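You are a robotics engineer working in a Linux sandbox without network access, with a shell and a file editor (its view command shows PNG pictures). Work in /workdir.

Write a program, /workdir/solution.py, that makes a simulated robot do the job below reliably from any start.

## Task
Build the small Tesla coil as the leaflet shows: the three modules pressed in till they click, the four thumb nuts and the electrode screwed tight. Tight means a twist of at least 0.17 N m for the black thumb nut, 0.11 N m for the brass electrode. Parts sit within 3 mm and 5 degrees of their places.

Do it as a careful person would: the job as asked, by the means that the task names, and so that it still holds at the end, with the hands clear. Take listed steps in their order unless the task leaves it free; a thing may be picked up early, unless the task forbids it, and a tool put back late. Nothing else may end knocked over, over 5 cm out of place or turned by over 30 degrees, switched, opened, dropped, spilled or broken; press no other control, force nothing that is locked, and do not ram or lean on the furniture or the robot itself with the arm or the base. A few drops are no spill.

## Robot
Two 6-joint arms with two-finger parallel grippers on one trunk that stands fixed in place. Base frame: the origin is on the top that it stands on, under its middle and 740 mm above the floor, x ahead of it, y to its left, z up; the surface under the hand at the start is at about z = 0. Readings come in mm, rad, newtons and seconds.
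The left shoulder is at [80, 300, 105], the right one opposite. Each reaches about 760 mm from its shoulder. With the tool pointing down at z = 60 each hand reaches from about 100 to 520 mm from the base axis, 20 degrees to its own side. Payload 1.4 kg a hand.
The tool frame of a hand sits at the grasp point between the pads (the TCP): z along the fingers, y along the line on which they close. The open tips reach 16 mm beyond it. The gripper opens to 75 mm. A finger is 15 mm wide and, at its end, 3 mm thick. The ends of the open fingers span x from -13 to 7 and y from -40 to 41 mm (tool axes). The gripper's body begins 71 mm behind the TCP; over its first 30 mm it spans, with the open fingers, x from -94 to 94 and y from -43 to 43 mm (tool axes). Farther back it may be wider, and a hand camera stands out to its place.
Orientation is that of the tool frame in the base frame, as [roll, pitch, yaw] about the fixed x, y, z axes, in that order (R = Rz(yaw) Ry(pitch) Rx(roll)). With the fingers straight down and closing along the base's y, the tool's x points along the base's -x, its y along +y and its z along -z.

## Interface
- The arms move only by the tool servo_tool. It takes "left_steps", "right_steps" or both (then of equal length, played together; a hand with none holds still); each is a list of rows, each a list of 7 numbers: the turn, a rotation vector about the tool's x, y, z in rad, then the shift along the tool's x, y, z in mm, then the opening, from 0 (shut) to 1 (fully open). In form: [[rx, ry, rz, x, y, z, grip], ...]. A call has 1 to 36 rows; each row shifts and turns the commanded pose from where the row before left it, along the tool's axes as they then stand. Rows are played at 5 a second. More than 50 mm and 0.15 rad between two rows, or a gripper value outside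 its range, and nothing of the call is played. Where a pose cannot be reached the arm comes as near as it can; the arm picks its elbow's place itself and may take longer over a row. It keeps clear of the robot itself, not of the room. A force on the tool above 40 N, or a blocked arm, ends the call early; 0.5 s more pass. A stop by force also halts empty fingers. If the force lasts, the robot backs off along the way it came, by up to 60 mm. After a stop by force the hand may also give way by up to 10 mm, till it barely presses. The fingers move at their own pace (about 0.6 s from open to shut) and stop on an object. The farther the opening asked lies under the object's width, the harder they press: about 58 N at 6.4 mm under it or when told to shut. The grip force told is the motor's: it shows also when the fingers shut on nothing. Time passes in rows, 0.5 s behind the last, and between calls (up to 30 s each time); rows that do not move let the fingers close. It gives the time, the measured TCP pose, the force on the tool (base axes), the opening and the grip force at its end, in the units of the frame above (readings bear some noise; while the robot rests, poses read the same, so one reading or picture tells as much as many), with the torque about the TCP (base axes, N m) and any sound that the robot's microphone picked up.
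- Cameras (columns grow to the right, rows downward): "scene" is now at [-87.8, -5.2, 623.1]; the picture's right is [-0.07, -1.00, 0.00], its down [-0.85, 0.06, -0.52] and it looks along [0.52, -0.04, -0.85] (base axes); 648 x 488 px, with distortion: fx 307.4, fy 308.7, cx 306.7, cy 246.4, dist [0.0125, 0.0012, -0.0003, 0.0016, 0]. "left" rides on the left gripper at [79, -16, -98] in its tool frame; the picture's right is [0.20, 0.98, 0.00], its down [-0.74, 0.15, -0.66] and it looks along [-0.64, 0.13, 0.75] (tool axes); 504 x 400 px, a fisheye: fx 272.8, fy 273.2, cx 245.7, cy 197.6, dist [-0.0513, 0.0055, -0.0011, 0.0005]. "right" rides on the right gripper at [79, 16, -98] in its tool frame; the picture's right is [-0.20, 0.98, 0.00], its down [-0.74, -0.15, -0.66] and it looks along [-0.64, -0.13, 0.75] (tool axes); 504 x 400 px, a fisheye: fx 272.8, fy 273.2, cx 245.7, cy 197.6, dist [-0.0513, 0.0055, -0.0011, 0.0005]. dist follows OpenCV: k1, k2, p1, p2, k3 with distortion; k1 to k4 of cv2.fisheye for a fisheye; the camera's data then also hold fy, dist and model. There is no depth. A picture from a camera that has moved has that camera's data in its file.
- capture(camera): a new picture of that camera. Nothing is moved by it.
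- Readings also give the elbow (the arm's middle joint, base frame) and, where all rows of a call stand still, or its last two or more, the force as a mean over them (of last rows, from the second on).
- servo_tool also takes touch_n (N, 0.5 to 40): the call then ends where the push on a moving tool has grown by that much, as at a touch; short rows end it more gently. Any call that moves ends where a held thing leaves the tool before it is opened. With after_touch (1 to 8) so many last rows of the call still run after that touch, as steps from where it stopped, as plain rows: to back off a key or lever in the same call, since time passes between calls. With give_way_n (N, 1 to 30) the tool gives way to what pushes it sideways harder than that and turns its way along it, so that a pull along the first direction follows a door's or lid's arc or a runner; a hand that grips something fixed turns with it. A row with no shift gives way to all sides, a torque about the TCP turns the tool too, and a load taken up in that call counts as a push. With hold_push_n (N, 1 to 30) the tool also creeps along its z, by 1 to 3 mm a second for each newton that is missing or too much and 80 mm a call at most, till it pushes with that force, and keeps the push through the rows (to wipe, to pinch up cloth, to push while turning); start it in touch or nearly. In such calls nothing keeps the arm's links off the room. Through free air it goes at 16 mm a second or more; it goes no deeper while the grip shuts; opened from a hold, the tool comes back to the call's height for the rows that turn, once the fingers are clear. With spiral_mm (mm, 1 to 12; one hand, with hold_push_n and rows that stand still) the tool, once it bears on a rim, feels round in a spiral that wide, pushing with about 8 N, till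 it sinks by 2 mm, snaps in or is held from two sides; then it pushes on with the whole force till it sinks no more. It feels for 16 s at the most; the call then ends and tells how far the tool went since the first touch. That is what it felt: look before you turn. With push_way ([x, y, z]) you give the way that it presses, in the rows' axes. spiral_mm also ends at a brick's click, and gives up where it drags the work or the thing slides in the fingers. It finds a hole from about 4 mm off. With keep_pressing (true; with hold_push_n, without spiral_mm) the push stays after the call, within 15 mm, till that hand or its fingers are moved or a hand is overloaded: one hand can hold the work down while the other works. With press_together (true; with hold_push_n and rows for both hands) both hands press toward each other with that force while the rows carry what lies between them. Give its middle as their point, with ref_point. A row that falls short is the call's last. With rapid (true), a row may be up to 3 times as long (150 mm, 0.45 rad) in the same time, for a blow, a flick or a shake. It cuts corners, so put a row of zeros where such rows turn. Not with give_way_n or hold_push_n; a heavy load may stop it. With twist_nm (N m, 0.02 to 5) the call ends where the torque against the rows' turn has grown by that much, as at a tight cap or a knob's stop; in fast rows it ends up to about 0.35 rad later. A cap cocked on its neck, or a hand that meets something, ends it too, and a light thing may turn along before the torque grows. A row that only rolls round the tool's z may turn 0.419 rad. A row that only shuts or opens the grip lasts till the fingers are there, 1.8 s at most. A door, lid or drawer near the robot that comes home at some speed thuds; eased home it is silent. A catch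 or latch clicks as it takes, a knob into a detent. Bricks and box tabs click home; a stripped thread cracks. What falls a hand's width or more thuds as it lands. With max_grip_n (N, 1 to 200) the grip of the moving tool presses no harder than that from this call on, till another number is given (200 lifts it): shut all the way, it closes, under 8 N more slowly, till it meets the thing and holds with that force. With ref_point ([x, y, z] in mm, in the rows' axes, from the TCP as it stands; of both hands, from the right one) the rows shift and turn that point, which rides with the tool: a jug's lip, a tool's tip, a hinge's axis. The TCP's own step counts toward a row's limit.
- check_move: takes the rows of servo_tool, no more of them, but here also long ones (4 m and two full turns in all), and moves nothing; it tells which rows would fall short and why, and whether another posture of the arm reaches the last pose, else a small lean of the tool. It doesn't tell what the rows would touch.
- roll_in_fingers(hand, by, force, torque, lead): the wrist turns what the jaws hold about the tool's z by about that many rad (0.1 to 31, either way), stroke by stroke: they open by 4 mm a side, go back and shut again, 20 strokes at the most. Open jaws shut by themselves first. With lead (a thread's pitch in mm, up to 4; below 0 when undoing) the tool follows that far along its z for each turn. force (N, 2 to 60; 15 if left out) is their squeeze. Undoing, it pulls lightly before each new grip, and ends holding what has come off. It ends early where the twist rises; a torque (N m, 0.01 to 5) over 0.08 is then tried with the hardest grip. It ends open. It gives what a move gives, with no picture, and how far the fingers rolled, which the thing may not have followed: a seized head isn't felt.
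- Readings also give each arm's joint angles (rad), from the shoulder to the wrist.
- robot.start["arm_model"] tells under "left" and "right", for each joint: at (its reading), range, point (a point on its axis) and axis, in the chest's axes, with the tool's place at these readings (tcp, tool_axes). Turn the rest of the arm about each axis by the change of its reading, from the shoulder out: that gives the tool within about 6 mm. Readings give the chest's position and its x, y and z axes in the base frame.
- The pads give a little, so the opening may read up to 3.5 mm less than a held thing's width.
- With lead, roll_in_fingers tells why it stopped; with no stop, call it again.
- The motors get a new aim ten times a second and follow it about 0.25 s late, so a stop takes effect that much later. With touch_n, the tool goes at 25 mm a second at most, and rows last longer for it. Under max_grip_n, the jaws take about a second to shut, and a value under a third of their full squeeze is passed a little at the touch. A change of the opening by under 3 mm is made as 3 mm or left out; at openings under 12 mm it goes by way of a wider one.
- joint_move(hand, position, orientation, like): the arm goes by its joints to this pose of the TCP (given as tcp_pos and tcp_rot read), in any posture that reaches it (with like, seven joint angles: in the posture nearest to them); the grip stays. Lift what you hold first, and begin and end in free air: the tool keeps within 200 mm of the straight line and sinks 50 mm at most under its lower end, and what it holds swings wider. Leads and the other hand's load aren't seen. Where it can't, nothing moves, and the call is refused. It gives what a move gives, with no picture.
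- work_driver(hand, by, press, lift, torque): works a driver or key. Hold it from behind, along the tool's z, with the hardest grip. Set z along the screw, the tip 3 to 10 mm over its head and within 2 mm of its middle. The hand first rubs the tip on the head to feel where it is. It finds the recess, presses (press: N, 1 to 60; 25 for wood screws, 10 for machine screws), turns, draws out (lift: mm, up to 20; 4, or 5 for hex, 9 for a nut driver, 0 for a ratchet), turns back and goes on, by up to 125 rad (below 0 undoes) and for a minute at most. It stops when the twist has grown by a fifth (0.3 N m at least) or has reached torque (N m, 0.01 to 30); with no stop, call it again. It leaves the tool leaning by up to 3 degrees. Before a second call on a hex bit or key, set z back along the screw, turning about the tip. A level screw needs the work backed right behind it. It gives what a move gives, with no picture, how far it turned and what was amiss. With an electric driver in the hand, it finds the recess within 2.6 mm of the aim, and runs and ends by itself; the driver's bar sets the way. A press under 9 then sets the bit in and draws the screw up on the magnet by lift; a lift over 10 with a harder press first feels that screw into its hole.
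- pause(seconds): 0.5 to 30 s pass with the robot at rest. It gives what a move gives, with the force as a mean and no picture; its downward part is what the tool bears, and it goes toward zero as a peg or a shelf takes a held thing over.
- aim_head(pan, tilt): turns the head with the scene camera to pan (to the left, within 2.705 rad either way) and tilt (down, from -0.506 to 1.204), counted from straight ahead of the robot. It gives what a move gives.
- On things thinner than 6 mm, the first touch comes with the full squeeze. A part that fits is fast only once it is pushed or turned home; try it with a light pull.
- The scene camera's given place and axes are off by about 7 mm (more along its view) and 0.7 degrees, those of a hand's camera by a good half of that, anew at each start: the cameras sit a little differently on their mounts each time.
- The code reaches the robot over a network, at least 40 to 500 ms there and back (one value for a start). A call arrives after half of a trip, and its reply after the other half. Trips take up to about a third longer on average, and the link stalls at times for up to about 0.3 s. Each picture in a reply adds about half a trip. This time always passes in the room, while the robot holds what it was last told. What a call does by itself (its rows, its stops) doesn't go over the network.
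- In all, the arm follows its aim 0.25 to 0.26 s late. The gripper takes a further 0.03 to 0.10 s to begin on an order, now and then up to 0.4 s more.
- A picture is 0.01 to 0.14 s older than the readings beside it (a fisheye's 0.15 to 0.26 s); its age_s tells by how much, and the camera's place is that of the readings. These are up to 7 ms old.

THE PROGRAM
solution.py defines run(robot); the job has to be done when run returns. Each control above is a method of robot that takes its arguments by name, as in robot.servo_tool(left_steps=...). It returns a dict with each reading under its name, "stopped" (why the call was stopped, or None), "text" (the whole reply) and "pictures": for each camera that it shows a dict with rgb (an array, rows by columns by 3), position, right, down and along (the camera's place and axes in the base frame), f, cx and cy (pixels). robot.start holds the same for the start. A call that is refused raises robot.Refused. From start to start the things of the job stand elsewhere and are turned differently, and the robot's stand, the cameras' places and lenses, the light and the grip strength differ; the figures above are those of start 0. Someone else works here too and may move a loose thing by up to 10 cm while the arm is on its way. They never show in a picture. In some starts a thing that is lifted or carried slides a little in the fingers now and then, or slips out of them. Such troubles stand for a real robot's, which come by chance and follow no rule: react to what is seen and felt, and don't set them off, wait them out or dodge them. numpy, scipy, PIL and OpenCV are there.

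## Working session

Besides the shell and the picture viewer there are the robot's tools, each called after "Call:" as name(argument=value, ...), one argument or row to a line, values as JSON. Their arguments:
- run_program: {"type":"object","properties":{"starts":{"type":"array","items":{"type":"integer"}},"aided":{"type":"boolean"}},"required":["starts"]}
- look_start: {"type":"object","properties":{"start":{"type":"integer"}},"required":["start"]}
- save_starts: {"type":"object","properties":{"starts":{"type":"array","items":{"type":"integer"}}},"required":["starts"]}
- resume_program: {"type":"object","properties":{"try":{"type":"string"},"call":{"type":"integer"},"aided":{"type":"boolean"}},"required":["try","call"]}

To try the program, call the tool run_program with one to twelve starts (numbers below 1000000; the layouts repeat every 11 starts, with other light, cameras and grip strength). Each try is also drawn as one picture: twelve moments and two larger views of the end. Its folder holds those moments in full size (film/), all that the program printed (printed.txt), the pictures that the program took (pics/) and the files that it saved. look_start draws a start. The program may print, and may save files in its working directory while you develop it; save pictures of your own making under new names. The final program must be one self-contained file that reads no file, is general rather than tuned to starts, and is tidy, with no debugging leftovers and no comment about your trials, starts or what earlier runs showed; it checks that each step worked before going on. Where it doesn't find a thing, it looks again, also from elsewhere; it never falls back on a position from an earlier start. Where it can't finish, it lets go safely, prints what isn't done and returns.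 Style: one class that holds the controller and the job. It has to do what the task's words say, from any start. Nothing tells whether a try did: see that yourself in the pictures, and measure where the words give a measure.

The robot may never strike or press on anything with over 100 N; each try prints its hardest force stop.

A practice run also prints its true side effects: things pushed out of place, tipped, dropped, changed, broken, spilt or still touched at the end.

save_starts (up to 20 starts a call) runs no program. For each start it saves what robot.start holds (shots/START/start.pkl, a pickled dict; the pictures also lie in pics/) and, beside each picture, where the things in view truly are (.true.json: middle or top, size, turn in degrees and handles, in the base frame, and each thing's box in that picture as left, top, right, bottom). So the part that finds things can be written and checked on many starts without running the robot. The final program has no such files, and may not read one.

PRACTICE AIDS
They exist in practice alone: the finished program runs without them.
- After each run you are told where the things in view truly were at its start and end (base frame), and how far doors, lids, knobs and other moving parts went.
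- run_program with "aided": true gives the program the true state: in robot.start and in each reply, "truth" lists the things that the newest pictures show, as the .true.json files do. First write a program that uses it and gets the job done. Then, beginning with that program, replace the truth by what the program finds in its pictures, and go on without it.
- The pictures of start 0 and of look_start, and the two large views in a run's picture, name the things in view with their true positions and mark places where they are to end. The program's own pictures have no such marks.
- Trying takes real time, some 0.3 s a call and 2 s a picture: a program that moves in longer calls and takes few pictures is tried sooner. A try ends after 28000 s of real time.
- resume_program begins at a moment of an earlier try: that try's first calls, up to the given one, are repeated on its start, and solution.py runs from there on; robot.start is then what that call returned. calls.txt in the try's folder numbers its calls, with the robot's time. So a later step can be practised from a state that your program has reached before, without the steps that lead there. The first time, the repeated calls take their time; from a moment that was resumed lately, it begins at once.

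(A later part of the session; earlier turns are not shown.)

```bash
cd /workdir; cat dev/src/b_parts.py; cat dev/src/c_filter.py
```

```text
# ---------------------------------------------------------------- the kit

WHITE, GREY, BLACK, STEEL = (225, 225, 222), (140, 143, 152), (45, 45, 47), (270, 268, 262)
YELLOW, BLUE, RED, BROWN = (205, 170, 32), (45, 95, 195), (205, 55, 50), (135, 77, 52)
SLATE, BRASS, COPPER, WOOD = (70, 82, 112), (150, 120, 48), (240, 130, 60), (165, 130, 82)
MIRROR, CHROME = (95, 125, 105), (205, 205, 205)
RODS = [(74, 59), (-74, 59), (74, -59), (-74, -59)]
ROD_TOP, PLATE_TOP, SOCKET_FLOOR, SOCKET_RIM = 81.0, 14.0, 21.0, 27.5
SOCKETS = {"driver": (0, -34), "tank": (34, 16), "bridge": (-32, 16)}
PITCH = 1.0
HOVER, STAND_OFF = 22.0, 85.0  # how far a hand stays over a thing, or beside it, before it closes in
PEGS = [(0, -75), (0, -25), (0, 25), (0, 75)]


def socket(name, length, width, colour):
    x, y = SOCKETS[name]
    walls = [box(x + side * (length / 2 - 1.35), y, 17, SOCKET_RIM, 2.7, width, colour) for side in (-1, 1)]
    walls += [box(x, y + side * (width / 2 - 1.35), 17, SOCKET_RIM, length, 2.7, colour) for side in (-1, 1)]
    return *walls, box(x, y, 17, SOCKET_FLOOR, length - 3, width - 3, tuple(0.7 * np.array(colour)))


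def rod(z0, z1, radius, colour, x=0, y=0):
    return Tube(x, y, z0, z1, radius, 0, colour)


def spot(z, radius, colour, x=0, y=0):
    """A hole as it looks from above."""
    return rod(z - 0.1, z + 0.05, radius, colour, x, y)


def kind(solids, colour, radius, height, turn=0.0, widths=(), band=(0, 0), count=1, pitch=0.0):
    """A kind of thing: its model; its main colour over that radius at that height; the turn after which it looks
    the same (0: round); its widths along x and y where it is gripped, and the heights between which that is."""
    body = shape(*solids, pitch=pitch)
    return SimpleNamespace(body=body, colour=colour, radius=radius, height=height, turn=turn, widths=widths,
                           tips=band[0], top=band[1], rise=body.high[2] - band[0] + HOVER, count=count)


KINDS = {
    "base": kind([box(0, 0, 4, PLATE_TOP, 180, 150, SLATE), box(0, 0, 13, 17.2, 124, 104, (35, 35, 35)),
                  box(0, -64, 13, 14.2, 56.6, 13.6, YELLOW), *socket("bridge", 52, 36, GREY),
                  *socket("tank", 46, 28, YELLOW), *socket("driver", 36, 26, BLUE),
                  *[rod(62, ROD_TOP, 2.9, STEEL, *at) for at in RODS],
                  *[rod(PLATE_TOP, 62, 2.9, (105, 130, 140), *at) for at in RODS]], SLATE, 100, 14, 2 * np.pi),
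    "deck": kind([box(0, 0, 0, 5.2, 180, 150, BROWN), *[spot(5.2, 3.4, (35, 28, 22), *at) for at in RODS],
                  rod(5, 11, 22.5, WHITE), rod(11, 31, 15.7, WHITE)], BROWN, 90, 5, np.pi, (31.4, 31.4), (13.5, 31)),
    "rack": kind([box(0, 0, 0, 10, 44, 200, WOOD), *[rod(10, 22, 2.6, WOOD, *at) for at in PEGS]], WOOD, 60, 10, np.pi),
    "toroid": kind([Ring(0, 0, 0, 28, 52, 24, CHROME), rod(13, 15, 24.5, CHROME), spot(15, 3.2, (10, 10, 10))],
                   (190, 190, 188), 50, 20, 0, (28, 28), (5, 15)),
    "secondary": kind([rod(0, 8.5, 18.7, WHITE), rod(8.5, 108.8, 18.7, COPPER), rod(108.8, 120.2, 18.7, WHITE),
                       rod(120.2, 144.3, 2.7, STEEL)], (170, 85, 30), 25, 60, 0, (37.5, 37.5), (78, 112)),
    "primary": kind([Tube(0, 0, 0, 34, 25.2, 22.9, WHITE), Tube(0, 0, 7, 27.6, 28.2, 25.2, RED)],
                    (150, 30, 30), 28, 17, 0, (56.5, 56.5), (11, 27.6)),
    "tank": kind([box(0, 0, 4, 34, 40, 22, YELLOW)], (190, 160, 25), 20, 22, np.pi, (40, 22), (17, 34)),
    "driver": kind([box(0, 0, 4, 26, 30, 20, BLUE)], (25, 70, 170), 16, 17, np.pi, (30, 20), (14, 26)),
    "bridge": kind([box(0, 0, 4, 14, 46, 30, (22, 22, 22)), box(0, 0, 14, 33.9, 45.9, 29.9, MIRROR),
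                    box(0, 0, 33.8, 33.95, 46.6, 30, (60, 60, 62)),
                    *[box(5.65 * k, 0, 33.8, 34, 1.6, 30, (200, 200, 200)) for k in range(-4, 5)]],
                   (110, 112, 115), 22, 26, np.pi, (46, 30), (17, 34), pitch=5.65),
    "insulator": kind([rod(0, 48, 9, WHITE), spot(48, 3.2, (50, 48, 45))], (190, 190, 185), 11, 30, 0, (18, 18), (28, 48), 4),
    "electrode": kind([rod(0, 23.6, 8.8, BRASS), rod(23.6, 38, 1.9, (220, 165, 45)), rod(38, 42.5, 4, (220, 165, 45))],
                      (115, 90, 22), 11, 17, 0, (18, 18), (11, 23.6)),
    "collar": kind([rod(0, 12, 11, BRASS), spot(12, 3.7, (30, 25, 10))], (140, 108, 28), 11, 9, 0, (22, 22), (1.5, 12)),
    "nut": kind([rod(0, 3.7, 8.3, (58, 58, 60)), rod(3.7, 13.1, 12, (58, 58, 60)), spot(13.1, 2.9, (8, 8, 8))],
                (40, 40, 42), 13, 9, 0, (24.4, 24.4), (3.5, 13.2), 4),
    "leaflet": kind([wedge(0, (-210, 210, -96, 96), 265, (-210, 210, -1, 1), (330, 328, 315))], (205, 203, 195), 130, 130, np.pi),
}
NAMES = ["leaflet"] + [name if spec.count == 1 else f"{name} {k + 1}"
                       for name, spec in KINDS.items() if name != "leaflet" for k in range(spec.count)]


def kind_of(name):
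    return name.split()[0]


def alike(name, pose):
    """The poses in which a thing looks as it does in this one."""
    return [pose @ flat(0, 0, 0, spin) for spin in np.arange(0, 6.28, KINDS[kind_of(name)].turn or np.pi / 12)]


def spun_like(name, pose, model):
    """Of all poses in which a thing looks as it does in this one, that nearest to the model."""
    turn, spin = KINDS[kind_of(name)].turn, yaw_of(inverse(pose) @ model)
    return pose @ flat(0, 0, 0, turn * round(spin / turn) if turn else spin)


# A seat: where a kind of thing goes on its parent; how far over it the foot meets the parent; how far over it the
# thing rests before it is screwed down, and the twist to which that is done.
Seat = namedtuple("Seat", "kind parent local entry thread twist step", defaults=(0.0, 0.0, None))
SEATS = [seat._replace(step=step) for step, seat in enumerate([
    *[Seat(name, "base", flat(*at, 17.6), 10) for name, at in SOCKETS.items()],
    *[Seat("insulator", "base", flat(*at, PLATE_TOP), ROD_TOP - PLATE_TOP) for at in RODS],
    Seat("deck", "base", flat(0, 0, 62), ROD_TOP - 62),
    *[Seat("nut", "base", flat(*at, 67), ROD_TOP - 67, 6, 0.34) for at in RODS],
    Seat("primary", "deck", flat(0, 0, 5.2), 25.8),
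    Seat("secondary", "deck", flat(0, 0, 11), 20),
    Seat("collar", "secondary", flat(0, 0, 120.5), 24),
    Seat("toroid", "secondary", flat(0, 0, 119.5), 12),
    Seat("electrode", "secondary", flat(0, 0, 134.5), 10, 4, 0.22),
])]
STORE = [Seat("insulator", "rack", flat(*peg, 10), 12) for peg in PEGS]

# ---------------------------------------------------------------- the robot

HANDS = ("left", "right")
DOWN = frame(turn=(0, np.pi, 0))
FULL_OPENING, FINGER_LENGTH = 75.0, 17.5


@lru_cache(200)
def fingers(opening):
    """The two fingers in the tool's frame, with the gripper's body behind them."""
    solids = [wedge(-101, (-94, 12, -80, 80), -62, (-70, 8, -80, 80), UNSEEN)]
    for side in (-1, 1):
        tip, knuckle, middle, root = [
            (x0, 5.5, *sorted((side * (opening / 2 + inner), side * (opening / 2 + outer))))
            for x0, inner, outer in ((-6.1, 0, 3.26), (-22.9, 0.36, 4.66), (-54.5, 2.6, 18.8), (-70, 4, 30))]
        solids += [wedge(-2.8, knuckle, 16, tip, BLACK), wedge(-38, middle, -2.8, knuckle, BLACK),
                   wedge(-62, root, -38, middle, UNSEEN)]
    return shape(*solids)


def wrist_and_camera(side):
    """What else a hand can bump with, in the tool's frame."""
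    return shape(rod(-200, -100, 38, UNSEEN, -44), box(85, -17 * side, -125, -86, 40, 36, UNSEEN),
                 box(30, -12 * side, -135, -105, 80, 26, UNSEEN))


def tool_turn(yaw, lean):
    """Fingers down and closing along y, then leant toward x, then turned about the vertical."""
    return flat(0, 0, 0, yaw) @ frame(turn=(0, -lean, 0)) @ DOWN


def read_arm(model, chest):
    """Link lengths and joint ranges of an arm, for the angles of arm_angles."""
    joints = [0, 1, 3, 4, 5, 6]
    points, axes = np.array(model["point"])[joints] + chest, np.array(model["axis"])[joints]
    tool = np.eye(4)
    tool[:3, :3], tool[:3, 3] = np.array(model["tool_axes"]).T, np.array(model["tcp"]) + chest
    wrist = points[5] + axes[5] * (axes[5] @ (points[4] - points[5]))
    arm = SimpleNamespace(foot=np.r_[points[0, :2], points[1, 2]], offset=np.hypot(*(points[1] - points[0])[:2]),
                          upper=np.linalg.norm(points[2] - points[1]), fore=np.linalg.norm(points[3] - points[2]),
                          drop=np.linalg.norm(wrist - points[3]), wrist=carry(inverse(tool), wrist))
    angles = arm_angles(arm, tool)
    signs = np.sign([axis @ link[:3, k] for axis, link, k in zip(axes, arm_links(arm, angles), JOINT_AXES)])
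    ends = (np.array(model["range"])[joints] - np.array(model["at"])[joints, None]) * signs[:, None] + angles[:, None]
    arm.low, arm.high = ends.min(1), ends.max(1)
    return arm


JOINT_AXES = (2, 1, 1, 1, 0, 2)


def arm_links(arm, angles):
    """The frames at the six joints and the tool's frame; at zero angles the arm points straight up."""
    shifts = (arm.foot, (arm.offset, 0, 0), (0, 0, arm.upper), (0, 0, arm.fore), (0, 0, arm.drop), (0, 0, 0))
    links = [np.eye(4)]
    for shift, axis, angle in zip(shifts, JOINT_AXES, angles):
        links.append(links[-1] @ frame(shift, np.eye(3)[axis] * angle))
    return links[1:] + [links[-1] @ frame(-arm.wrist)]


def arm_angles(arm, tool):
    """The joint angles (elbow up) that give a tool pose; the elbow's is 0 where the arm is too short."""
    wrist = carry(tool, arm.wrist) - arm.foot
    swing = np.arctan2(wrist[1], wrist[0])
    turned = flat(0, 0, 0, -swing)[:3, :3] @ tool[:3, :3]
    pitch = np.arctan2(turned[0, 2], turned[2, 2]) % (2 * np.pi)
    tilt, roll = -np.arcsin(np.clip(turned[1, 2], -1, 1)), np.arctan2(turned[1, 0], turned[1, 1])
    out, up = np.hypot(*wrist[:2]) - arm.offset - arm.drop * np.sin(pitch), wrist[2] - arm.drop * np.cos(pitch)
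    elbow = np.arccos(np.clip((out * out + up * up - arm.upper ** 2 - arm.fore ** 2) / (2 * arm.upper * arm.fore), -1, 1))
    shoulder = np.arctan2(out, up) - np.arctan2(arm.fore * np.sin(elbow), arm.upper + arm.fore * np.cos(elbow))
    return np.array([swing, shoulder, elbow, pitch - shoulder - elbow, tilt, roll])


def joint_room(arm, angles):
    """How far the nearest joint is from its end, or the elbow from being stretched."""
    return min((angles - arm.low).min(), (arm.high - angles).min(), (angles[2] - 0.3) / 2)


def detours(arm, start, end):
    """Postures by which an arm may go round things between two others: higher, leant outward or drawn back."""
    random = np.random.default_rng(0)
    for share in (0, 0.25, 0.5, 0.75, 1):
        tool = arm_links(arm, start + share * (end - start))[-1]
        across = np.cross(unit((tool[:3, 3] - arm.foot) * (1, 1, 0)), (0, 0, 1))
        for k in range(50 if 0 < share < 1 else 80):
            rise = 260 * random.uniform(0.2, 1) ** 2
            shift = np.r_[random.normal(size=2) * rise * random.uniform(0, 0.5), rise]
            shift = shift if k % 5 else shift / 3 - rise * tool[:3, 2]
            via = arm_angles(arm, nudge(tool, np.r_[shift, across * random.uniform(0, 0.1 + rise / 220)]))
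            if joint_room(arm, via) > 0.04:
                yield via


MAST = shape(rod(0, 12, 57, UNSEEN), box(0, 0, 0, 50, 76, 76, UNSEEN),
             wedge(50, (-30, 32, -28, 28), 420, (-140, -92, -22, 22), UNSEEN))
COLUMN = shape(rod(0, 90, 40, UNSEEN), rod(90, 160, 50, UNSEEN), box(0, 0, 0, 6, 76, 204, UNSEEN))
UPPER_ARM = shape(rod(-25, 300, 40, UNSEEN))
FOREARM = shape(box(-20, 0, -35, 270, 100, 76, UNSEEN))
WRIST = shape(box(-10, 0, -40, 110, 130, 84, UNSEEN))
TABLE_TOP = shape(box(300, 0, -60, 0, 1400, 2000, UNSEEN))
JOINT_LEVERS = np.array((350, 350, 350, 220, 180, 100))
RESTS = [(280, 300, 420, 0, 1.35), (230, 160, 420, -0.7, 1.35), (250, 345, 420, 0.2, 1.35)]  # x, y, z, yaw, lean
OUTLOOKS = [(-0.9, 0), (0, 0), (0.9, 0), (-1.3, -1.2), (0.3, -1.4), (-0.3, 1.4), (1.2, 1.2)]  # an arm's swing and its hand's roll


# A grip: the tool's pose in the thing's frame, the width gripped, the opening with which to come, and a cost.
Grip = namedtuple("Grip", "tool width opening cost")


def ring_grips():
    """Grips across the toroid's tube, tilted so that the outer finger gets under it and the inner clears the plate."""
    for side, tilt, lean in product((-1, 1), np.radians((20, 26)), np.radians((-10, 0, 10, 20, 30))):
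        turn = frame(turn=(side * tilt, 0, 0)) @ tool_turn(0, lean)
        overlap = min((14 * abs(turn[2, 1]) - 6 * abs(turn[2, 0]) - 1.2) / -turn[2, 2], 4)
        yield Grip(flat(0, -38 * side, 14) @ turn @ flat(0, 0, overlap - FINGER_LENGTH), 28, 41, 4 / overlap + abs(lean))


@cache
def grips(kind_name):
    """The ways to hold a kind of thing."""
    if kind_name == "toroid":
        return list(ring_grips())
    spec, found = KINDS[kind_name], []
    yaws = np.arange(0, np.pi, np.pi / (6 if kind_name == "deck" else 2)) if spec.turn else [0.0]
    for yaw, lean in product(yaws, np.radians((-24, -12, 0, 10, 20, 30, 40))):
        height = spec.tips + FINGER_LENGTH * np.cos(lean) + 6 * abs(np.sin(lean))
        touch = (16 + np.clip((height - spec.top) / np.cos(lean), -16, 12)) / 2  # the middle of the pads' touch, along z
        width = spec.widths[int(abs(np.cos(yaw)) > 0.7)]
        found.append(Grip(flat(0, 0, height, yaw) @ flat(-touch * np.sin(lean), 0) @ tool_turn(0, lean), width,
                          min(width + 22, FULL_OPENING), 2 * abs(lean) + 0.3 * (width > min(spec.widths))))
    return found


# An arm's errors: a shift and a turn at each joint, the joints' sag under gravity, and a passing wobble of the tool.
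JOINT_ERRORS = np.array([(1.5, 1.5, 1.0, 0.012, 0.015, 0.02)] + [(0.6, 0.6, 0.8, 0.003, 0.003, 0.003)] * 5)
JOINT_ERRORS[np.arange(1, 6), 3 + np.array(JOINT_AXES[1:])] = 0.015, 0.015, 0.03, 0.05, 0.06
SAG = np.array([0.001, 0.002, 0.002, 0.008, 0.008, 0.001])
WOBBLE = np.array([1.0, 1.0, 1.0, 0.004, 0.004, 0.004])
LINK_WEIGHTS = (14.0, 10.0, 7.0, 9.0)


class CoilBuilder:
    """The controller and the job. A step that does not go as planned raises RuntimeError and is tried afresh."""

    def __init__(self, robot):
        self.robot = robot
        self.readings = dict(robot.start)
        chest = np.array(robot.start["chest position"])
        self.arms = {hand: read_arm(robot.start["arm_model"][hand], chest) for hand in HANDS}
        self.covariance = np.zeros((0, 0))
        self.things, self.barred = {}, []
        for hand, side in zip(HANDS, (1, -1)):
            arm = self.arms[hand]
            arm.errors = np.zeros(48)
            arm.slot = self.new_slot(np.r_[JOINT_ERRORS.ravel(), SAG, WOBBLE])
            arm.opening, arm.held, arm.bulk, arm.outlooks = FULL_OPENING, None, wrist_and_camera(side), 0
            arm.fingers = fingers(self.readings[hand + "_width"])
            mount = inverse(self.reading(hand)) @ make_view(robot.start["pictures"][hand]).pose
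            self.add(hand + " camera", None, hand, mount, (3.5, 3.5, 3.5, 0.005, 0.005, 0.005))
            self.add(hand + " fingers", None, hand, np.eye(4), np.zeros(6))
< truncated lines 265-284 >
...= np.diag(np.square(sigmas))
        self.things[name] = SimpleNamespace(kind=kind_name, parent=parent, local=local, slot=slot, lost=False, step=None,
                                            done=False, turns=0.0)

    def loosen(self, name, sigmas):
        """Allows for a thing having moved a little."""
        slot = self.things[name].slot
        self.covariance[slot, slot] += np.diag(np.square(sigmas))

    def hand_over(self, name, parent):
        """Lets a thing ride with another parent from now on, and keeps what is known of its pose."""
        thing = self.things[name]
        pose, above = self.pose(name), self.pose(parent)
        change = np.kron(np.eye(2), above[:3, :3].T) @ self.relative_slope(name, parent)
        transfer = np.eye(len(self.covariance))
        transfer[thing.slot] = change
        self.covariance = transfer @ self.covariance @ transfer.T
        thing.parent, thing.local = parent, inverse(above) @ pose

    def reading(self, hand):
        turn = Rotation.from_euler("xyz", self.readings[hand + "_tcp_rot"]).as_rotvec()
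        return frame(self.readings[hand + "_tcp_pos"], turn)

    def arm_error(self, hand, reading):
        """The transform from a tool pose as read to the true one, and its slope by the arm's errors."""
        arm = self.arms[hand]
        links = arm_links(arm, arm_angles(arm, reading))
        places = [link[:3, 3] for link in links]
        masses = ((places[1] + places[2]) / 2, (places[2] + places[3]) / 2, places[3], carry(reading, (-44, 0, -110)))
        error, slope = np.eye(4), np.zeros((6, 48))
        for j, link in enumerate(links[:6] + [reading]):
            turn = link[:3, :3]
            lever = np.block([[turn, cross_matrix(link[:3, 3]) @ turn], [np.zeros((3, 3)), turn]])
            own = slice(6 * j, 6 * j + 6) if j < 6 else slice(42, 48)
            step, slope[:, own] = arm.errors[own].copy(), lever
            if j < 6:
                moment = sum(weight * (mass - places[j]) for weight, mass, last in zip(LINK_WEIGHTS, masses, (1, 2, 3, 5))
                             if last >= j) / 1000
                torque = turn[:, JOINT_AXES[j]] @ (-moment[1], moment[0], 0)
                step[3 + JOINT_AXES[j]] += arm.errors[36 + j] * torque
                slope[:, 36 + j] = lever[:, 3 + JOINT_AXES[j]] * torque
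            error = error @ link @ frame(step[:3], step[3:]) @ inverse(link)
        return error, slope

    def reading_for(self, hand, pose):
        """What the arm reads when its tool truly has this pose."""
        reading = pose
        for _ in range(3):
            reading = inverse(self.arm_error(hand, reading)[0]) @ pose
        return reading

    def pose(self, name):
        if name is None:
            return np.eye(4)
        if name in HANDS:
            arm = self.arms[name]
            key = (*self.readings[name + "_tcp_pos"], *self.readings[name + "_tcp_rot"], *arm.errors)
            if getattr(arm, "key", None) != key:
                arm.key, (error, arm.slope) = key, self.arm_error(name, self.reading(name))
                arm.pose = error @ self.reading(name)
            return arm.pose
        return self.pose(self.things[name].parent) @ self.things[name].local

    def slope(self, name):
        """How a thing moves (as a twist about the room's origin) with each unknown of the filter."""
        if name is None or name in HANDS:
            slope = np.zeros((6, len(self.covariance)))
            if name:
                self.pose(name)
                slope[:, self.arms[name].slot] = self.arms[name].slope
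            return slope
        thing = self.things[name]
        slope, turn = self.slope(thing.parent), self.pose(thing.parent)[:3, :3]
        slope[:, thing.slot] += np.block([[turn, cross_matrix(self.pose(name)[:3, 3]) @ turn], [np.zeros((3, 3)), turn]])
        return slope

    def relative_slope(self, name, other):
        """The same for the step (as nudge takes it) by which a thing moves against another."""
        slope = self.slope(name) - self.slope(other)
        slope[:3] -= cross_matrix(self.pose(name)[:3, 3]) @ slope[3:]
        return slope

    def learn(self, slope, matrix, vector, floor):
        """Takes in evidence on slope @ unknowns, given as an information matrix and vector, plus noise floor."""
        lever = self.covariance @ slope.T
        mixer = np.linalg.inv(np.eye(len(vector)) + matrix @ (slope @ lever + np.diag(np.square(floor))))
        change = lever @ mixer @ vector
        self.covariance -= lever @ mixer @ matrix @ lever.T
        self.covariance = (self.covariance + self.covariance.T) / 2
        for arm in self.arms.values():
            arm.errors += change[arm.slot]
        for thing in self.things.values():
            thing.local = nudge(thing.local, change[thing.slot])

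    def let_wobble(self, hand, travelled):
        """The passing part of an arm's error is the less known the farther the arm has gone."""
        arm, kept = self.arms[hand], np.exp(-travelled / 200)
        slot = slice(arm.slot.stop - 6, arm.slot.stop)
        arm.errors[42:] *= kept
        self.covariance[slot, :] *= kept
        self.covariance[:, slot] *= kept
        self.covariance[slot, slot] += np.diag((1 - kept * kept) * WOBBLE ** 2)

    # ------------------------------------------------------------ seeing

    def bottom(self, name):
        """The thing on the table or in a hand on which this one stands, or itself."""
        parent = self.things[name].parent
        return self.bottom(parent) if parent in NAMES else name

    def parts(self, kind_name=None):
        """The names of the things whose places are known."""
        return [name for name in NAMES if kind_name in (None, kind_of(name))
                and not self.things[name].lost and not self.things[self.bottom(name)].lost]

    def has_heading(self, name):
        """Whether it shows how a thing is turned about the vertical."""
        return bool(KINDS[kind_of(name)].turn or self.pose(name)[2, 2] < 0.95)

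    def pile(self, name):
        """The solids of a thing and of all that stands on it."""
        above = [other for other, thing in self.things.items() if thing.parent == name and not thing.lost]
        return [*self.body(name).solids] + [placed(solid, self.things[other].local) for other in above for solid in self.pile(other)]

    def body(self, name):
        thing = self.things[name]
        return KINDS[thing.kind].body if thing.kind else self.arms[thing.parent].fingers

    def arm_bodies(self, hand, angles=None):
        """An arm's column and links, without the hand, as (shape, pose)."""
        arm = self.arms[hand]
        links = arm_links(arm, arm_angles(arm, self.reading(hand)) if angles is None else angles)
        return [(COLUMN, frame(arm.foot * (1, 1, 0))), (UPPER_ARM, links[1]), (FOREARM, links[2]), (WRIST, links[3])]

    def scene(self, camera):
        """All that stands in a camera's view, as (shape, pose), and the names of its first entries."""
        names = [hand + " fingers" for hand in HANDS] + self.parts()
        scene = [(self.body(name), self.pose(name)) for name in names] + [(MAST, np.eye(4))]
        for hand in HANDS:
            if hand != camera:
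                scene += self.arm_bodies(hand) + [(self.arms[hand].bulk, self.pose(hand))]
        return scene, names

    def capture(self, camera):
        view = make_view(self.robot.capture(camera=camera)["pictures"][camera])
        if camera in HANDS:  # the fingers are not to be taken for dark things
            own = [(self.arms[camera].fingers, self.pose(camera))]
            view.hues[..., 3] *= owners_of(view, self.pose(camera + " camera"), own, 4)[1] < 0
        return view

    def fit(self, view, camera, name, jump=(0,) * 6):
        """Fits one thing to a picture, allowing for a jump of these sigmas; None if it is out of sight."""
        scene, names = self.scene(camera)
        eye, slope = self.pose(camera + " camera"), self.relative_slope(name, camera + " camera")
        body, pose = scene[names.index(name)]
        pixel = np.linalg.norm(carry(pose, body.middle) - eye[:3, 3]) / view.focal[0]
        floor, moved = pixel * np.r_[0.2, 0.2, 0.2, np.full(3, 0.15 / body.reach)], slope[:, self.things[name].slot] * jump
        fit = fit_body(view, eye, scene, names.index(name), slope @ self.covariance @ slope.T + moved @ moved.T + np.diag(floor ** 2))
        if fit is None or fit.count < 14:
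            return None
        fit.slope, fit.floor, fit.good = slope, floor, bool(fit.match > 0.25 and fit.strain < 6)
        return fit

    def sight(self, view, camera, name, wary=False):
        """Learns a thing's pose from a picture; if wary, also where it has slid in the fingers or been pushed aside.

        True: seen; False: not there; None: the picture does not tell.
        """
        fit, parent = self.fit(view, camera, name), self.things[name].parent
        if wary and fit and not (fit.good and fit.match > 0.6) and parent not in NAMES:
            jump = (4, 0.3, 4, 0.01, 0.12, 0.01) if parent else (14, 14, 0, 0, 0, 0.2 * self.has_heading(name))
            wide = self.fit(view, camera, name, jump)
            gain = wide and wide.match * min(wide.count / fit.count, 1) - fit.match + 2 * (wide.fill - fit.fill)
            if wide and wide.good and wide.match > 0.35 and gain > (0.2 if fit.strain < 6 else -0.05):
                self.loosen(name, jump)
                fit = wide
        if fit and fit.good:
            self.learn(fit.slope, fit.matrix, fit.vector, fit.floor)
        return fit and (fit.good or (None if fit.fill > 0.5 else False))

    def likely_places(self, view, camera, clutter, spec):
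        """Where a patch of a kind's size has its colour and stands apart, best first."""
        cell = 4.0
        xs, ys = (np.arange(low, high, cell) for low, high in WORK_AREA.T)
        grid = np.stack([*np.meshgrid(xs, ys, indexing="ij"), np.full((len(xs), len(ys)), spec.height)], -1)
        seen = read_at(clutter, project(view, carry(inverse(self.pose(camera + " camera")), grid)))
        like = likeness(seen, tint(np.array(spec.colour)), 0.25)
        inner, outer, around = (cv2.GaussianBlur(image, (0, 0), k * spec.radius / cell)
                                for image, k in ((like, 0.55), (like, 1.3), (seen[..., 3], 2.0)))
        score, places = (inner - 0.8 * outer) * (1 - around) ** 2, []
        while len(places) < 5 and score.max() > (places[0][0] / 4 if places else 0.01):
            i, j = np.unravel_index(score.argmax(), score.shape)
            places.append((score[i, j], xs[i], ys[j]))
            score[np.hypot(grid[..., 0] - xs[i], grid[..., 1] - ys[j]) < 1.2 * spec.radius] = 0
        return [place[1:] for place in places]

    def candidates(self, view, camera, clutter, kind_name):
        """Poses in which a picture may show a kind of thing standing on the table, as (score, kind, pose)."""
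        spec, eye = KINDS[kind_name], self.pose(camera + " camera")
        body = shape(*self.pile(kind_name)) if kind_name in ("rack", "base") else spec.body
        scene, names = self.scene(camera)
        sigmas = np.array([2 + spec.radius / 4, 2 + spec.radius / 4, 0, 0, 0, 0.13 if spec.turn else 0])
        facing = yaw_of(self.pose("base")) if "base" in names else -np.pi / 2
        yaws = facing + (np.arange(-spec.turn / 2 + 0.17, spec.turn / 2, 0.35) if spec.turn else np.zeros(1))
        found = []
        for x, y in self.likely_places(view, camera, clutter, spec):
            rough = sorted((cover(view, eye, clutter, body, flat(x, y, 0, yaw), sigmas) for yaw in yaws), key=lambda hit: -hit[0])
            for score, pose in rough[:4]:
                if score > 0.2:
                    score, pose = cover(view, eye, clutter, body, pose, sigmas / 2)
                    fit = fit_body(view, eye, scene + [(body, pose)], len(scene), np.diag(np.minimum(sigmas, 8) ** 2 / 4))
                    if fit and fit.count > 8:
                        found.append((score * (0.3 + fit.match), kind_name, nudge(pose, fit.step)))
        return found

    def search(self, view, camera, names):
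        """Looks all over a picture for things that stand on the table and enters those that it finds."""
        clutter = clutter_of(view, self.pose(camera + " camera"), self.scene(camera)[0])
        found = [hit for kind_name in dict.fromkeys(map(kind_of, names)) for hit in self.candidates(view, camera, clutter, kind_name)]
        for score, kind_name, pose in sorted(found, key=lambda hit: -hit[0]):
            spec, (scene, known) = KINDS[kind_name], self.scene(camera)
            name = next((name for name in names if kind_of(name) == kind_name and name not in known), None)
            if name and score > 0.22 and all(distance_between(spec.body, pose, *other) > (-3 if k < len(known) else 8)
                                             for k, other in enumerate(scene)):
                self.add(name, kind_name, None, pose, (10, 10, 0.1, 0.001, 0.001, 0.1 if spec.turn else 0))
                self.sight(view, camera, name)

    def search_leaflet(self, view):
        """Finds the leaflet by its foot and lower sides, where paper borders on the table's green."""
        along, up = np.linspace(-195, 195, 14), np.linspace(10, 110, 7)
        inner, outer = (np.vstack([np.c_[along, np.full((14, 2), foot)]] + [np.c_[0 * up + x, 0.36 * up - 96, up] for x in (-side, side)])
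                        for foot, side in (((-93, 8), 202), ((-106, 0), 218)))
        green = greenness(cv2.blur(view.rgb, (3, 3))).astype(np.float32)
        best, to_camera = flat(580, 0, 0, -np.pi / 2), inverse(self.pose("scene camera"))
        for scale, count in ((1, 9000), (0.25, 2000), (0.06, 1000)):
            poses = nudged_many(best, np.random.default_rng(0).normal(size=(count, 6)) * scale * (70, 140, 0, 0, 0, 0.25))
            inside, outside = (read_at(green, project(view, carry_many(to_camera @ poses, points)))[..., 0] for points in (inner, outer))
            score = (outside * (1 - inside)).mean(1)
            best = poses[score.argmax()]
        if score.max() > 0.5:
            self.add("leaflet", "leaflet", None, best, (6, 6, 0.1, 0.001, 0.001, 0.03))

    def study(self, view, camera, *names):
        """Learns from the named things in a picture and from some that are near. Tells for each what sight tells."""
        eye = self.pose(camera + " camera")[:3, 3]
        marks = [name for name in self.parts() if name not in (*names, "leaflet", "bridge") and self.things[name].parent not in HANDS]
        marks.sort(key=lambda name: np.linalg.norm(self.pose(name)[:3, 3] - eye) / np.sqrt(self.body(name).reach))
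        if not self.arms[camera].held:
            self.sight(view, camera, camera + " fingers")
        return {name: self.sight(view, camera, name, name in names) for name in (*names, *marks[:6])}

    def look(self, hand, *names):
        return self.study(self.capture(hand), hand, *names)
```

```bash
cd /workdir; sed -n 18,50p dev/src/c_filter.py; cat dev/src/d_motion.py
```

```text
        self.arms = {hand: read_arm(robot.start["arm_model"][hand], chest) for hand in HANDS}
        self.covariance = np.zeros((0, 0))
        self.things, self.barred = {}, []
        for hand, side in zip(HANDS, (1, -1)):
            arm = self.arms[hand]
            arm.errors = np.zeros(48)
            arm.slot = self.new_slot(np.r_[JOINT_ERRORS.ravel(), SAG, WOBBLE])
            arm.opening, arm.held, arm.bulk, arm.outlooks = FULL_OPENING, None, wrist_and_camera(side), 0
            arm.fingers = fingers(self.readings[hand + "_width"])
            mount = inverse(self.reading(hand)) @ make_view(robot.start["pictures"][hand]).pose
            self.add(hand + " camera", None, hand, mount, (3.5, 3.5, 3.5, 0.005, 0.005, 0.005))
            self.add(hand + " fingers", None, hand, np.eye(4), np.zeros(6))
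        self.add("scene camera", None, None, make_view(robot.start["pictures"]["scene"]).pose, (5, 5, 5, 0.008, 0.008, 0.008))
        for name in NAMES:
            self.add(name, kind_of(name), None, np.eye(4), np.zeros(6))
            self.things[name].lost = True
        for k, seat in enumerate(STORE):
            self.add(f"insulator {k + 1}", seat.kind, seat.parent, seat.local, (0.4, 0.4, 0.1, 0.004, 0.004, 0))

    # ------------------------------------------------------------ what is where

    def new_slot(self, sigmas):
        size = len(self.covariance)
        self.covariance = np.pad(self.covariance, (0, len(sigmas)))
        self.covariance[size:, size:] = np.diag(np.square(sigmas))
        return slice(size, size + len(sigmas))

    def add(self, name, kind_name, parent, local, sigmas):
        """Enters a thing, or enters it afresh, with its pose in the frame of its parent (None: the room)."""
        slot = self.things[name].slot if name in self.things else self.new_slot(sigmas)
        self.covariance[slot, :], self.covariance[:, slot] = 0, 0
        self.covariance[slot, slot] = np.diag(np.square(sigmas))
        self.things[name] = SimpleNamespace(kind=kind_name, parent=parent, local=local, slot=slot, lost=False, step=None,

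    # ------------------------------------------------------------ moving

    def command(self, control, **arguments):
        """Calls the robot and keeps its readings."""
        before = {hand: self.reading(hand) for hand in HANDS}
        reply = getattr(self.robot, control)(**arguments)
        self.readings.update(reply)
        for hand in HANDS:
            self.let_wobble(hand, span(gap(self.reading(hand), before[hand])))
            self.arms[hand].fingers = fingers(round(self.readings[hand + "_width"], 1))
            name = self.arms[hand].held
            if name and self.readings[hand + "_width"] < min(KINDS[kind_of(name)].widths) / 2:
                self.arms[hand].held = None
                self.hand_over(name, None)
                self.things[name].lost = True
                raise RuntimeError(f"the {name} slipped out of the fingers")
        return reply

    def rows(self, hand, readings, pace):
        """Servo rows that lead through the given readings by at most pace mm each."""
        rows, last = [], self.reading(hand)
        for reading in readings:
            origin, step = last, gap(reading, last)
            count = int(max(np.linalg.norm(step[:3]) / pace, np.linalg.norm(step[3:]) * 330 / pace)) + 1
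            for k in range(1, count + 1):
                pose = nudge(origin, step * k / count)
                local, last = inverse(last) @ pose, pose
                rows.append([*map(float, turn_of(local)), *map(float, local[:3, 3]), self.arms[hand].opening / FULL_OPENING])
        return rows

    def follow(self, hand, readings, pace=40.0, opening=None, **options):
        """Sets a hand's opening, if one is given, and moves it through the readings; ends early where the robot stops."""
        rows = []
        if opening is not None:
            self.arms[hand].opening = float(np.clip(opening, 0, FULL_OPENING))
            rows = [[0.0] * 6 + [self.arms[hand].opening / FULL_OPENING]]
        rows += self.rows(hand, readings, pace)
        for first in range(0, len(rows), 36):
            reply = self.command("servo_tool", **{hand + "_steps": rows[first:first + 36]}, **options)
            if reply["stopped"]:
                break
        return reply

    def glide(self, hand, pose, pace=20.0, **options):
        """Moves the tool straight to a true pose."""
        return self.follow(hand, [self.reading_for(hand, pose)], pace, **options)

    def settle(self, hand, pose, tolerance, **options):
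        """Glides to a true pose and corrects what friction leaves of the way."""
        for _ in range(3):
            if span(gap(pose, self.pose(hand)) * (1, 1, 0.4, 0.3, 0.3, 0.3)) < tolerance:
                return
            reply = self.glide(hand, pose, 15.0, **options)
            if reply["stopped"]:
                raise RuntimeError(f"the {hand} hand met something")
            if any("out of reach" in key for key in reply) and span(gap(pose, self.pose(hand))) > 4:
                self.barred.append((hand, self.angles(hand, pose)))
                raise RuntimeError(f"the {hand} hand cannot reach there")

    def check_grip(self, hand, name, width):
        if abs(self.readings[hand + "_width"] - width + 1.5) > 4:
            raise RuntimeError(f"the fingers missed the {name}")

    def angles(self, hand, pose=None):
        """The joint angles as read now, or for a true tool pose."""
        return arm_angles(self.arms[hand], self.reading(hand) if pose is None else self.reading_for(hand, pose))

    def obstacles(self, hand, leave_out=None, parked=False):
        """All that a hand must keep clear of, as (shape, pose, extra distance); the other hand as it is, or parked."""
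        other = HANDS[hand == "left"]
        tool = self.rest_pose(other) if parked else self.pose(other)
        robot = self.arm_bodies(other, self.angles(other, tool)) + [(self.arms[other].bulk, tool)]
        things = [(self.body(name), self.pose(name), 10 * (name == "secondary" and not self.things[name].parent))
                  for name in self.parts() if name not in (leave_out, self.arms[hand].held)]
        return things + [(self.arms[other].fingers, tool, 0), (MAST, np.eye(4), 5)] + [(*body, 20) for body in robot]

    def clearance(self, hand, angles, obstacles, opening, load=None):
        """The least distances of an arm at these angles from anything and from itself; a load is (shape, pose in the tool)."""
        reading = arm_links(self.arms[hand], angles)[-1]
        tool = self.arm_error(hand, reading)[0] @ reading
        column, upper, *links = self.arm_bodies(hand, angles)
        front = [(fingers(round(opening)), tool), (self.arms[hand].bulk, tool)] + ([(load[0], tool @ load[1])] if load else [])
        least = from_itself = min(distance_between(*body, *own, 60) for body in front for own in (column, upper))
        middles = np.array([carry(pose, body.middle) for body, pose, _ in obstacles])
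        reaches = np.array([body.reach + extra for body, _, extra in obstacles])
        for body, pose in front + links + [upper]:
            for k in np.flatnonzero(np.linalg.norm(middles - carry(pose, body.middle), axis=1) - reaches - body.reach < least):
                other, other_pose, extra = obstacles[k]
                least = min(least, distance_between(body, pose, other, other_pose, max(least, 0) + extra) - extra)
        return least, from_itself

    def travel(self, hand, pose):
        """Takes the tool to a true pose through free air: briskly where there is a wide way, else slowly."""
        for margin, pace in ((24, 35.0 if self.arms[hand].held else 45.0), (11, 18.0)):
            way = self.find_way(hand, self.angles(hand), self.angles(hand, pose), margin)
            if way:
                if self.follow(hand, way, pace)["stopped"] or span(gap(pose, self.pose(hand))) > 25:
                    raise RuntimeError(f"the {hand} hand did not get through")
                return
        raise RuntimeError(f"the {hand} hand has no free way")

    def find_way(self, hand, start, end, margin):
        """The readings along a short way between two postures that keeps a margin, less near its ends; or None."""
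        arm, obstacles = self.arms[hand], self.obstacles(hand) + [(TABLE_TOP, np.eye(4), 0)]
        load = (self.body(arm.held), self.things[arm.held].local) if arm.held else None
        opening = self.readings[hand + "_width"] if arm.held else max(self.readings[hand + "_width"], arm.opening)
        ends = [(arm_links(arm, angles)[-1], self.clearance(hand, angles, obstacles, opening, load)[0]) for angles in (start, end)]
        postures = np.array([start, end, *detours(arm, start, end)])

        @cache
        def free(*angles):
            reading = arm_links(arm, angles)[-1]
            needed = min(margin, *[room - 2 + span(gap(reading, at)) * margin / 160 for at, room in ends])
            return self.clearance(hand, np.array(angles), obstacles, opening, load)[0] >= needed

        def leg(first, second):
            count = int(np.abs((postures[second] - postures[first]) * JOINT_LEVERS).sum() / (margin + 8)) + 2
            return np.linspace(postures[first], postures[second], count)[1:]

        costs, random = np.linalg.norm((postures[:, None] - postures) * JOINT_LEVERS, axis=2) + 25, np.random.default_rng(0)
        for _ in range(600):
            before, way = dijkstra(costs, indices=1, return_predecessors=True)[1], [0]
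            if before[0] < 0:
                break
            while way[-1] != 1:
                way.append(before[way[-1]])
            blocked = [k for k in way[1:-1] if not free(*postures[k])]
            costs[blocked], costs[:, blocked] = np.inf, np.inf
            for pair in () if blocked else zip(way, way[1:]):
                if not all(free(*angles) for angles in random.permutation(leg(*pair))):
                    costs[pair] = costs[pair[::-1]] = np.inf
                    costs[list(pair)] += 8
                    break
            else:
                if not blocked:
                    return thinned([[arm_links(arm, angles)[-1] for angles in leg(*pair)] for pair in zip(way, way[1:])])
        return None

    def rest_pose(self, hand, place=RESTS[0]):
        x, y, z, yaw, lean = place
        side = 1 if hand == "left" else -1
        return flat(x, side * y, z) @ tool_turn(side * yaw, lean)

    def park(self, hand, place=RESTS[0]):
        if span(gap(self.rest_pose(hand, place), self.pose(hand))) > 45:
            self.travel(hand, self.rest_pose(hand, place))
```

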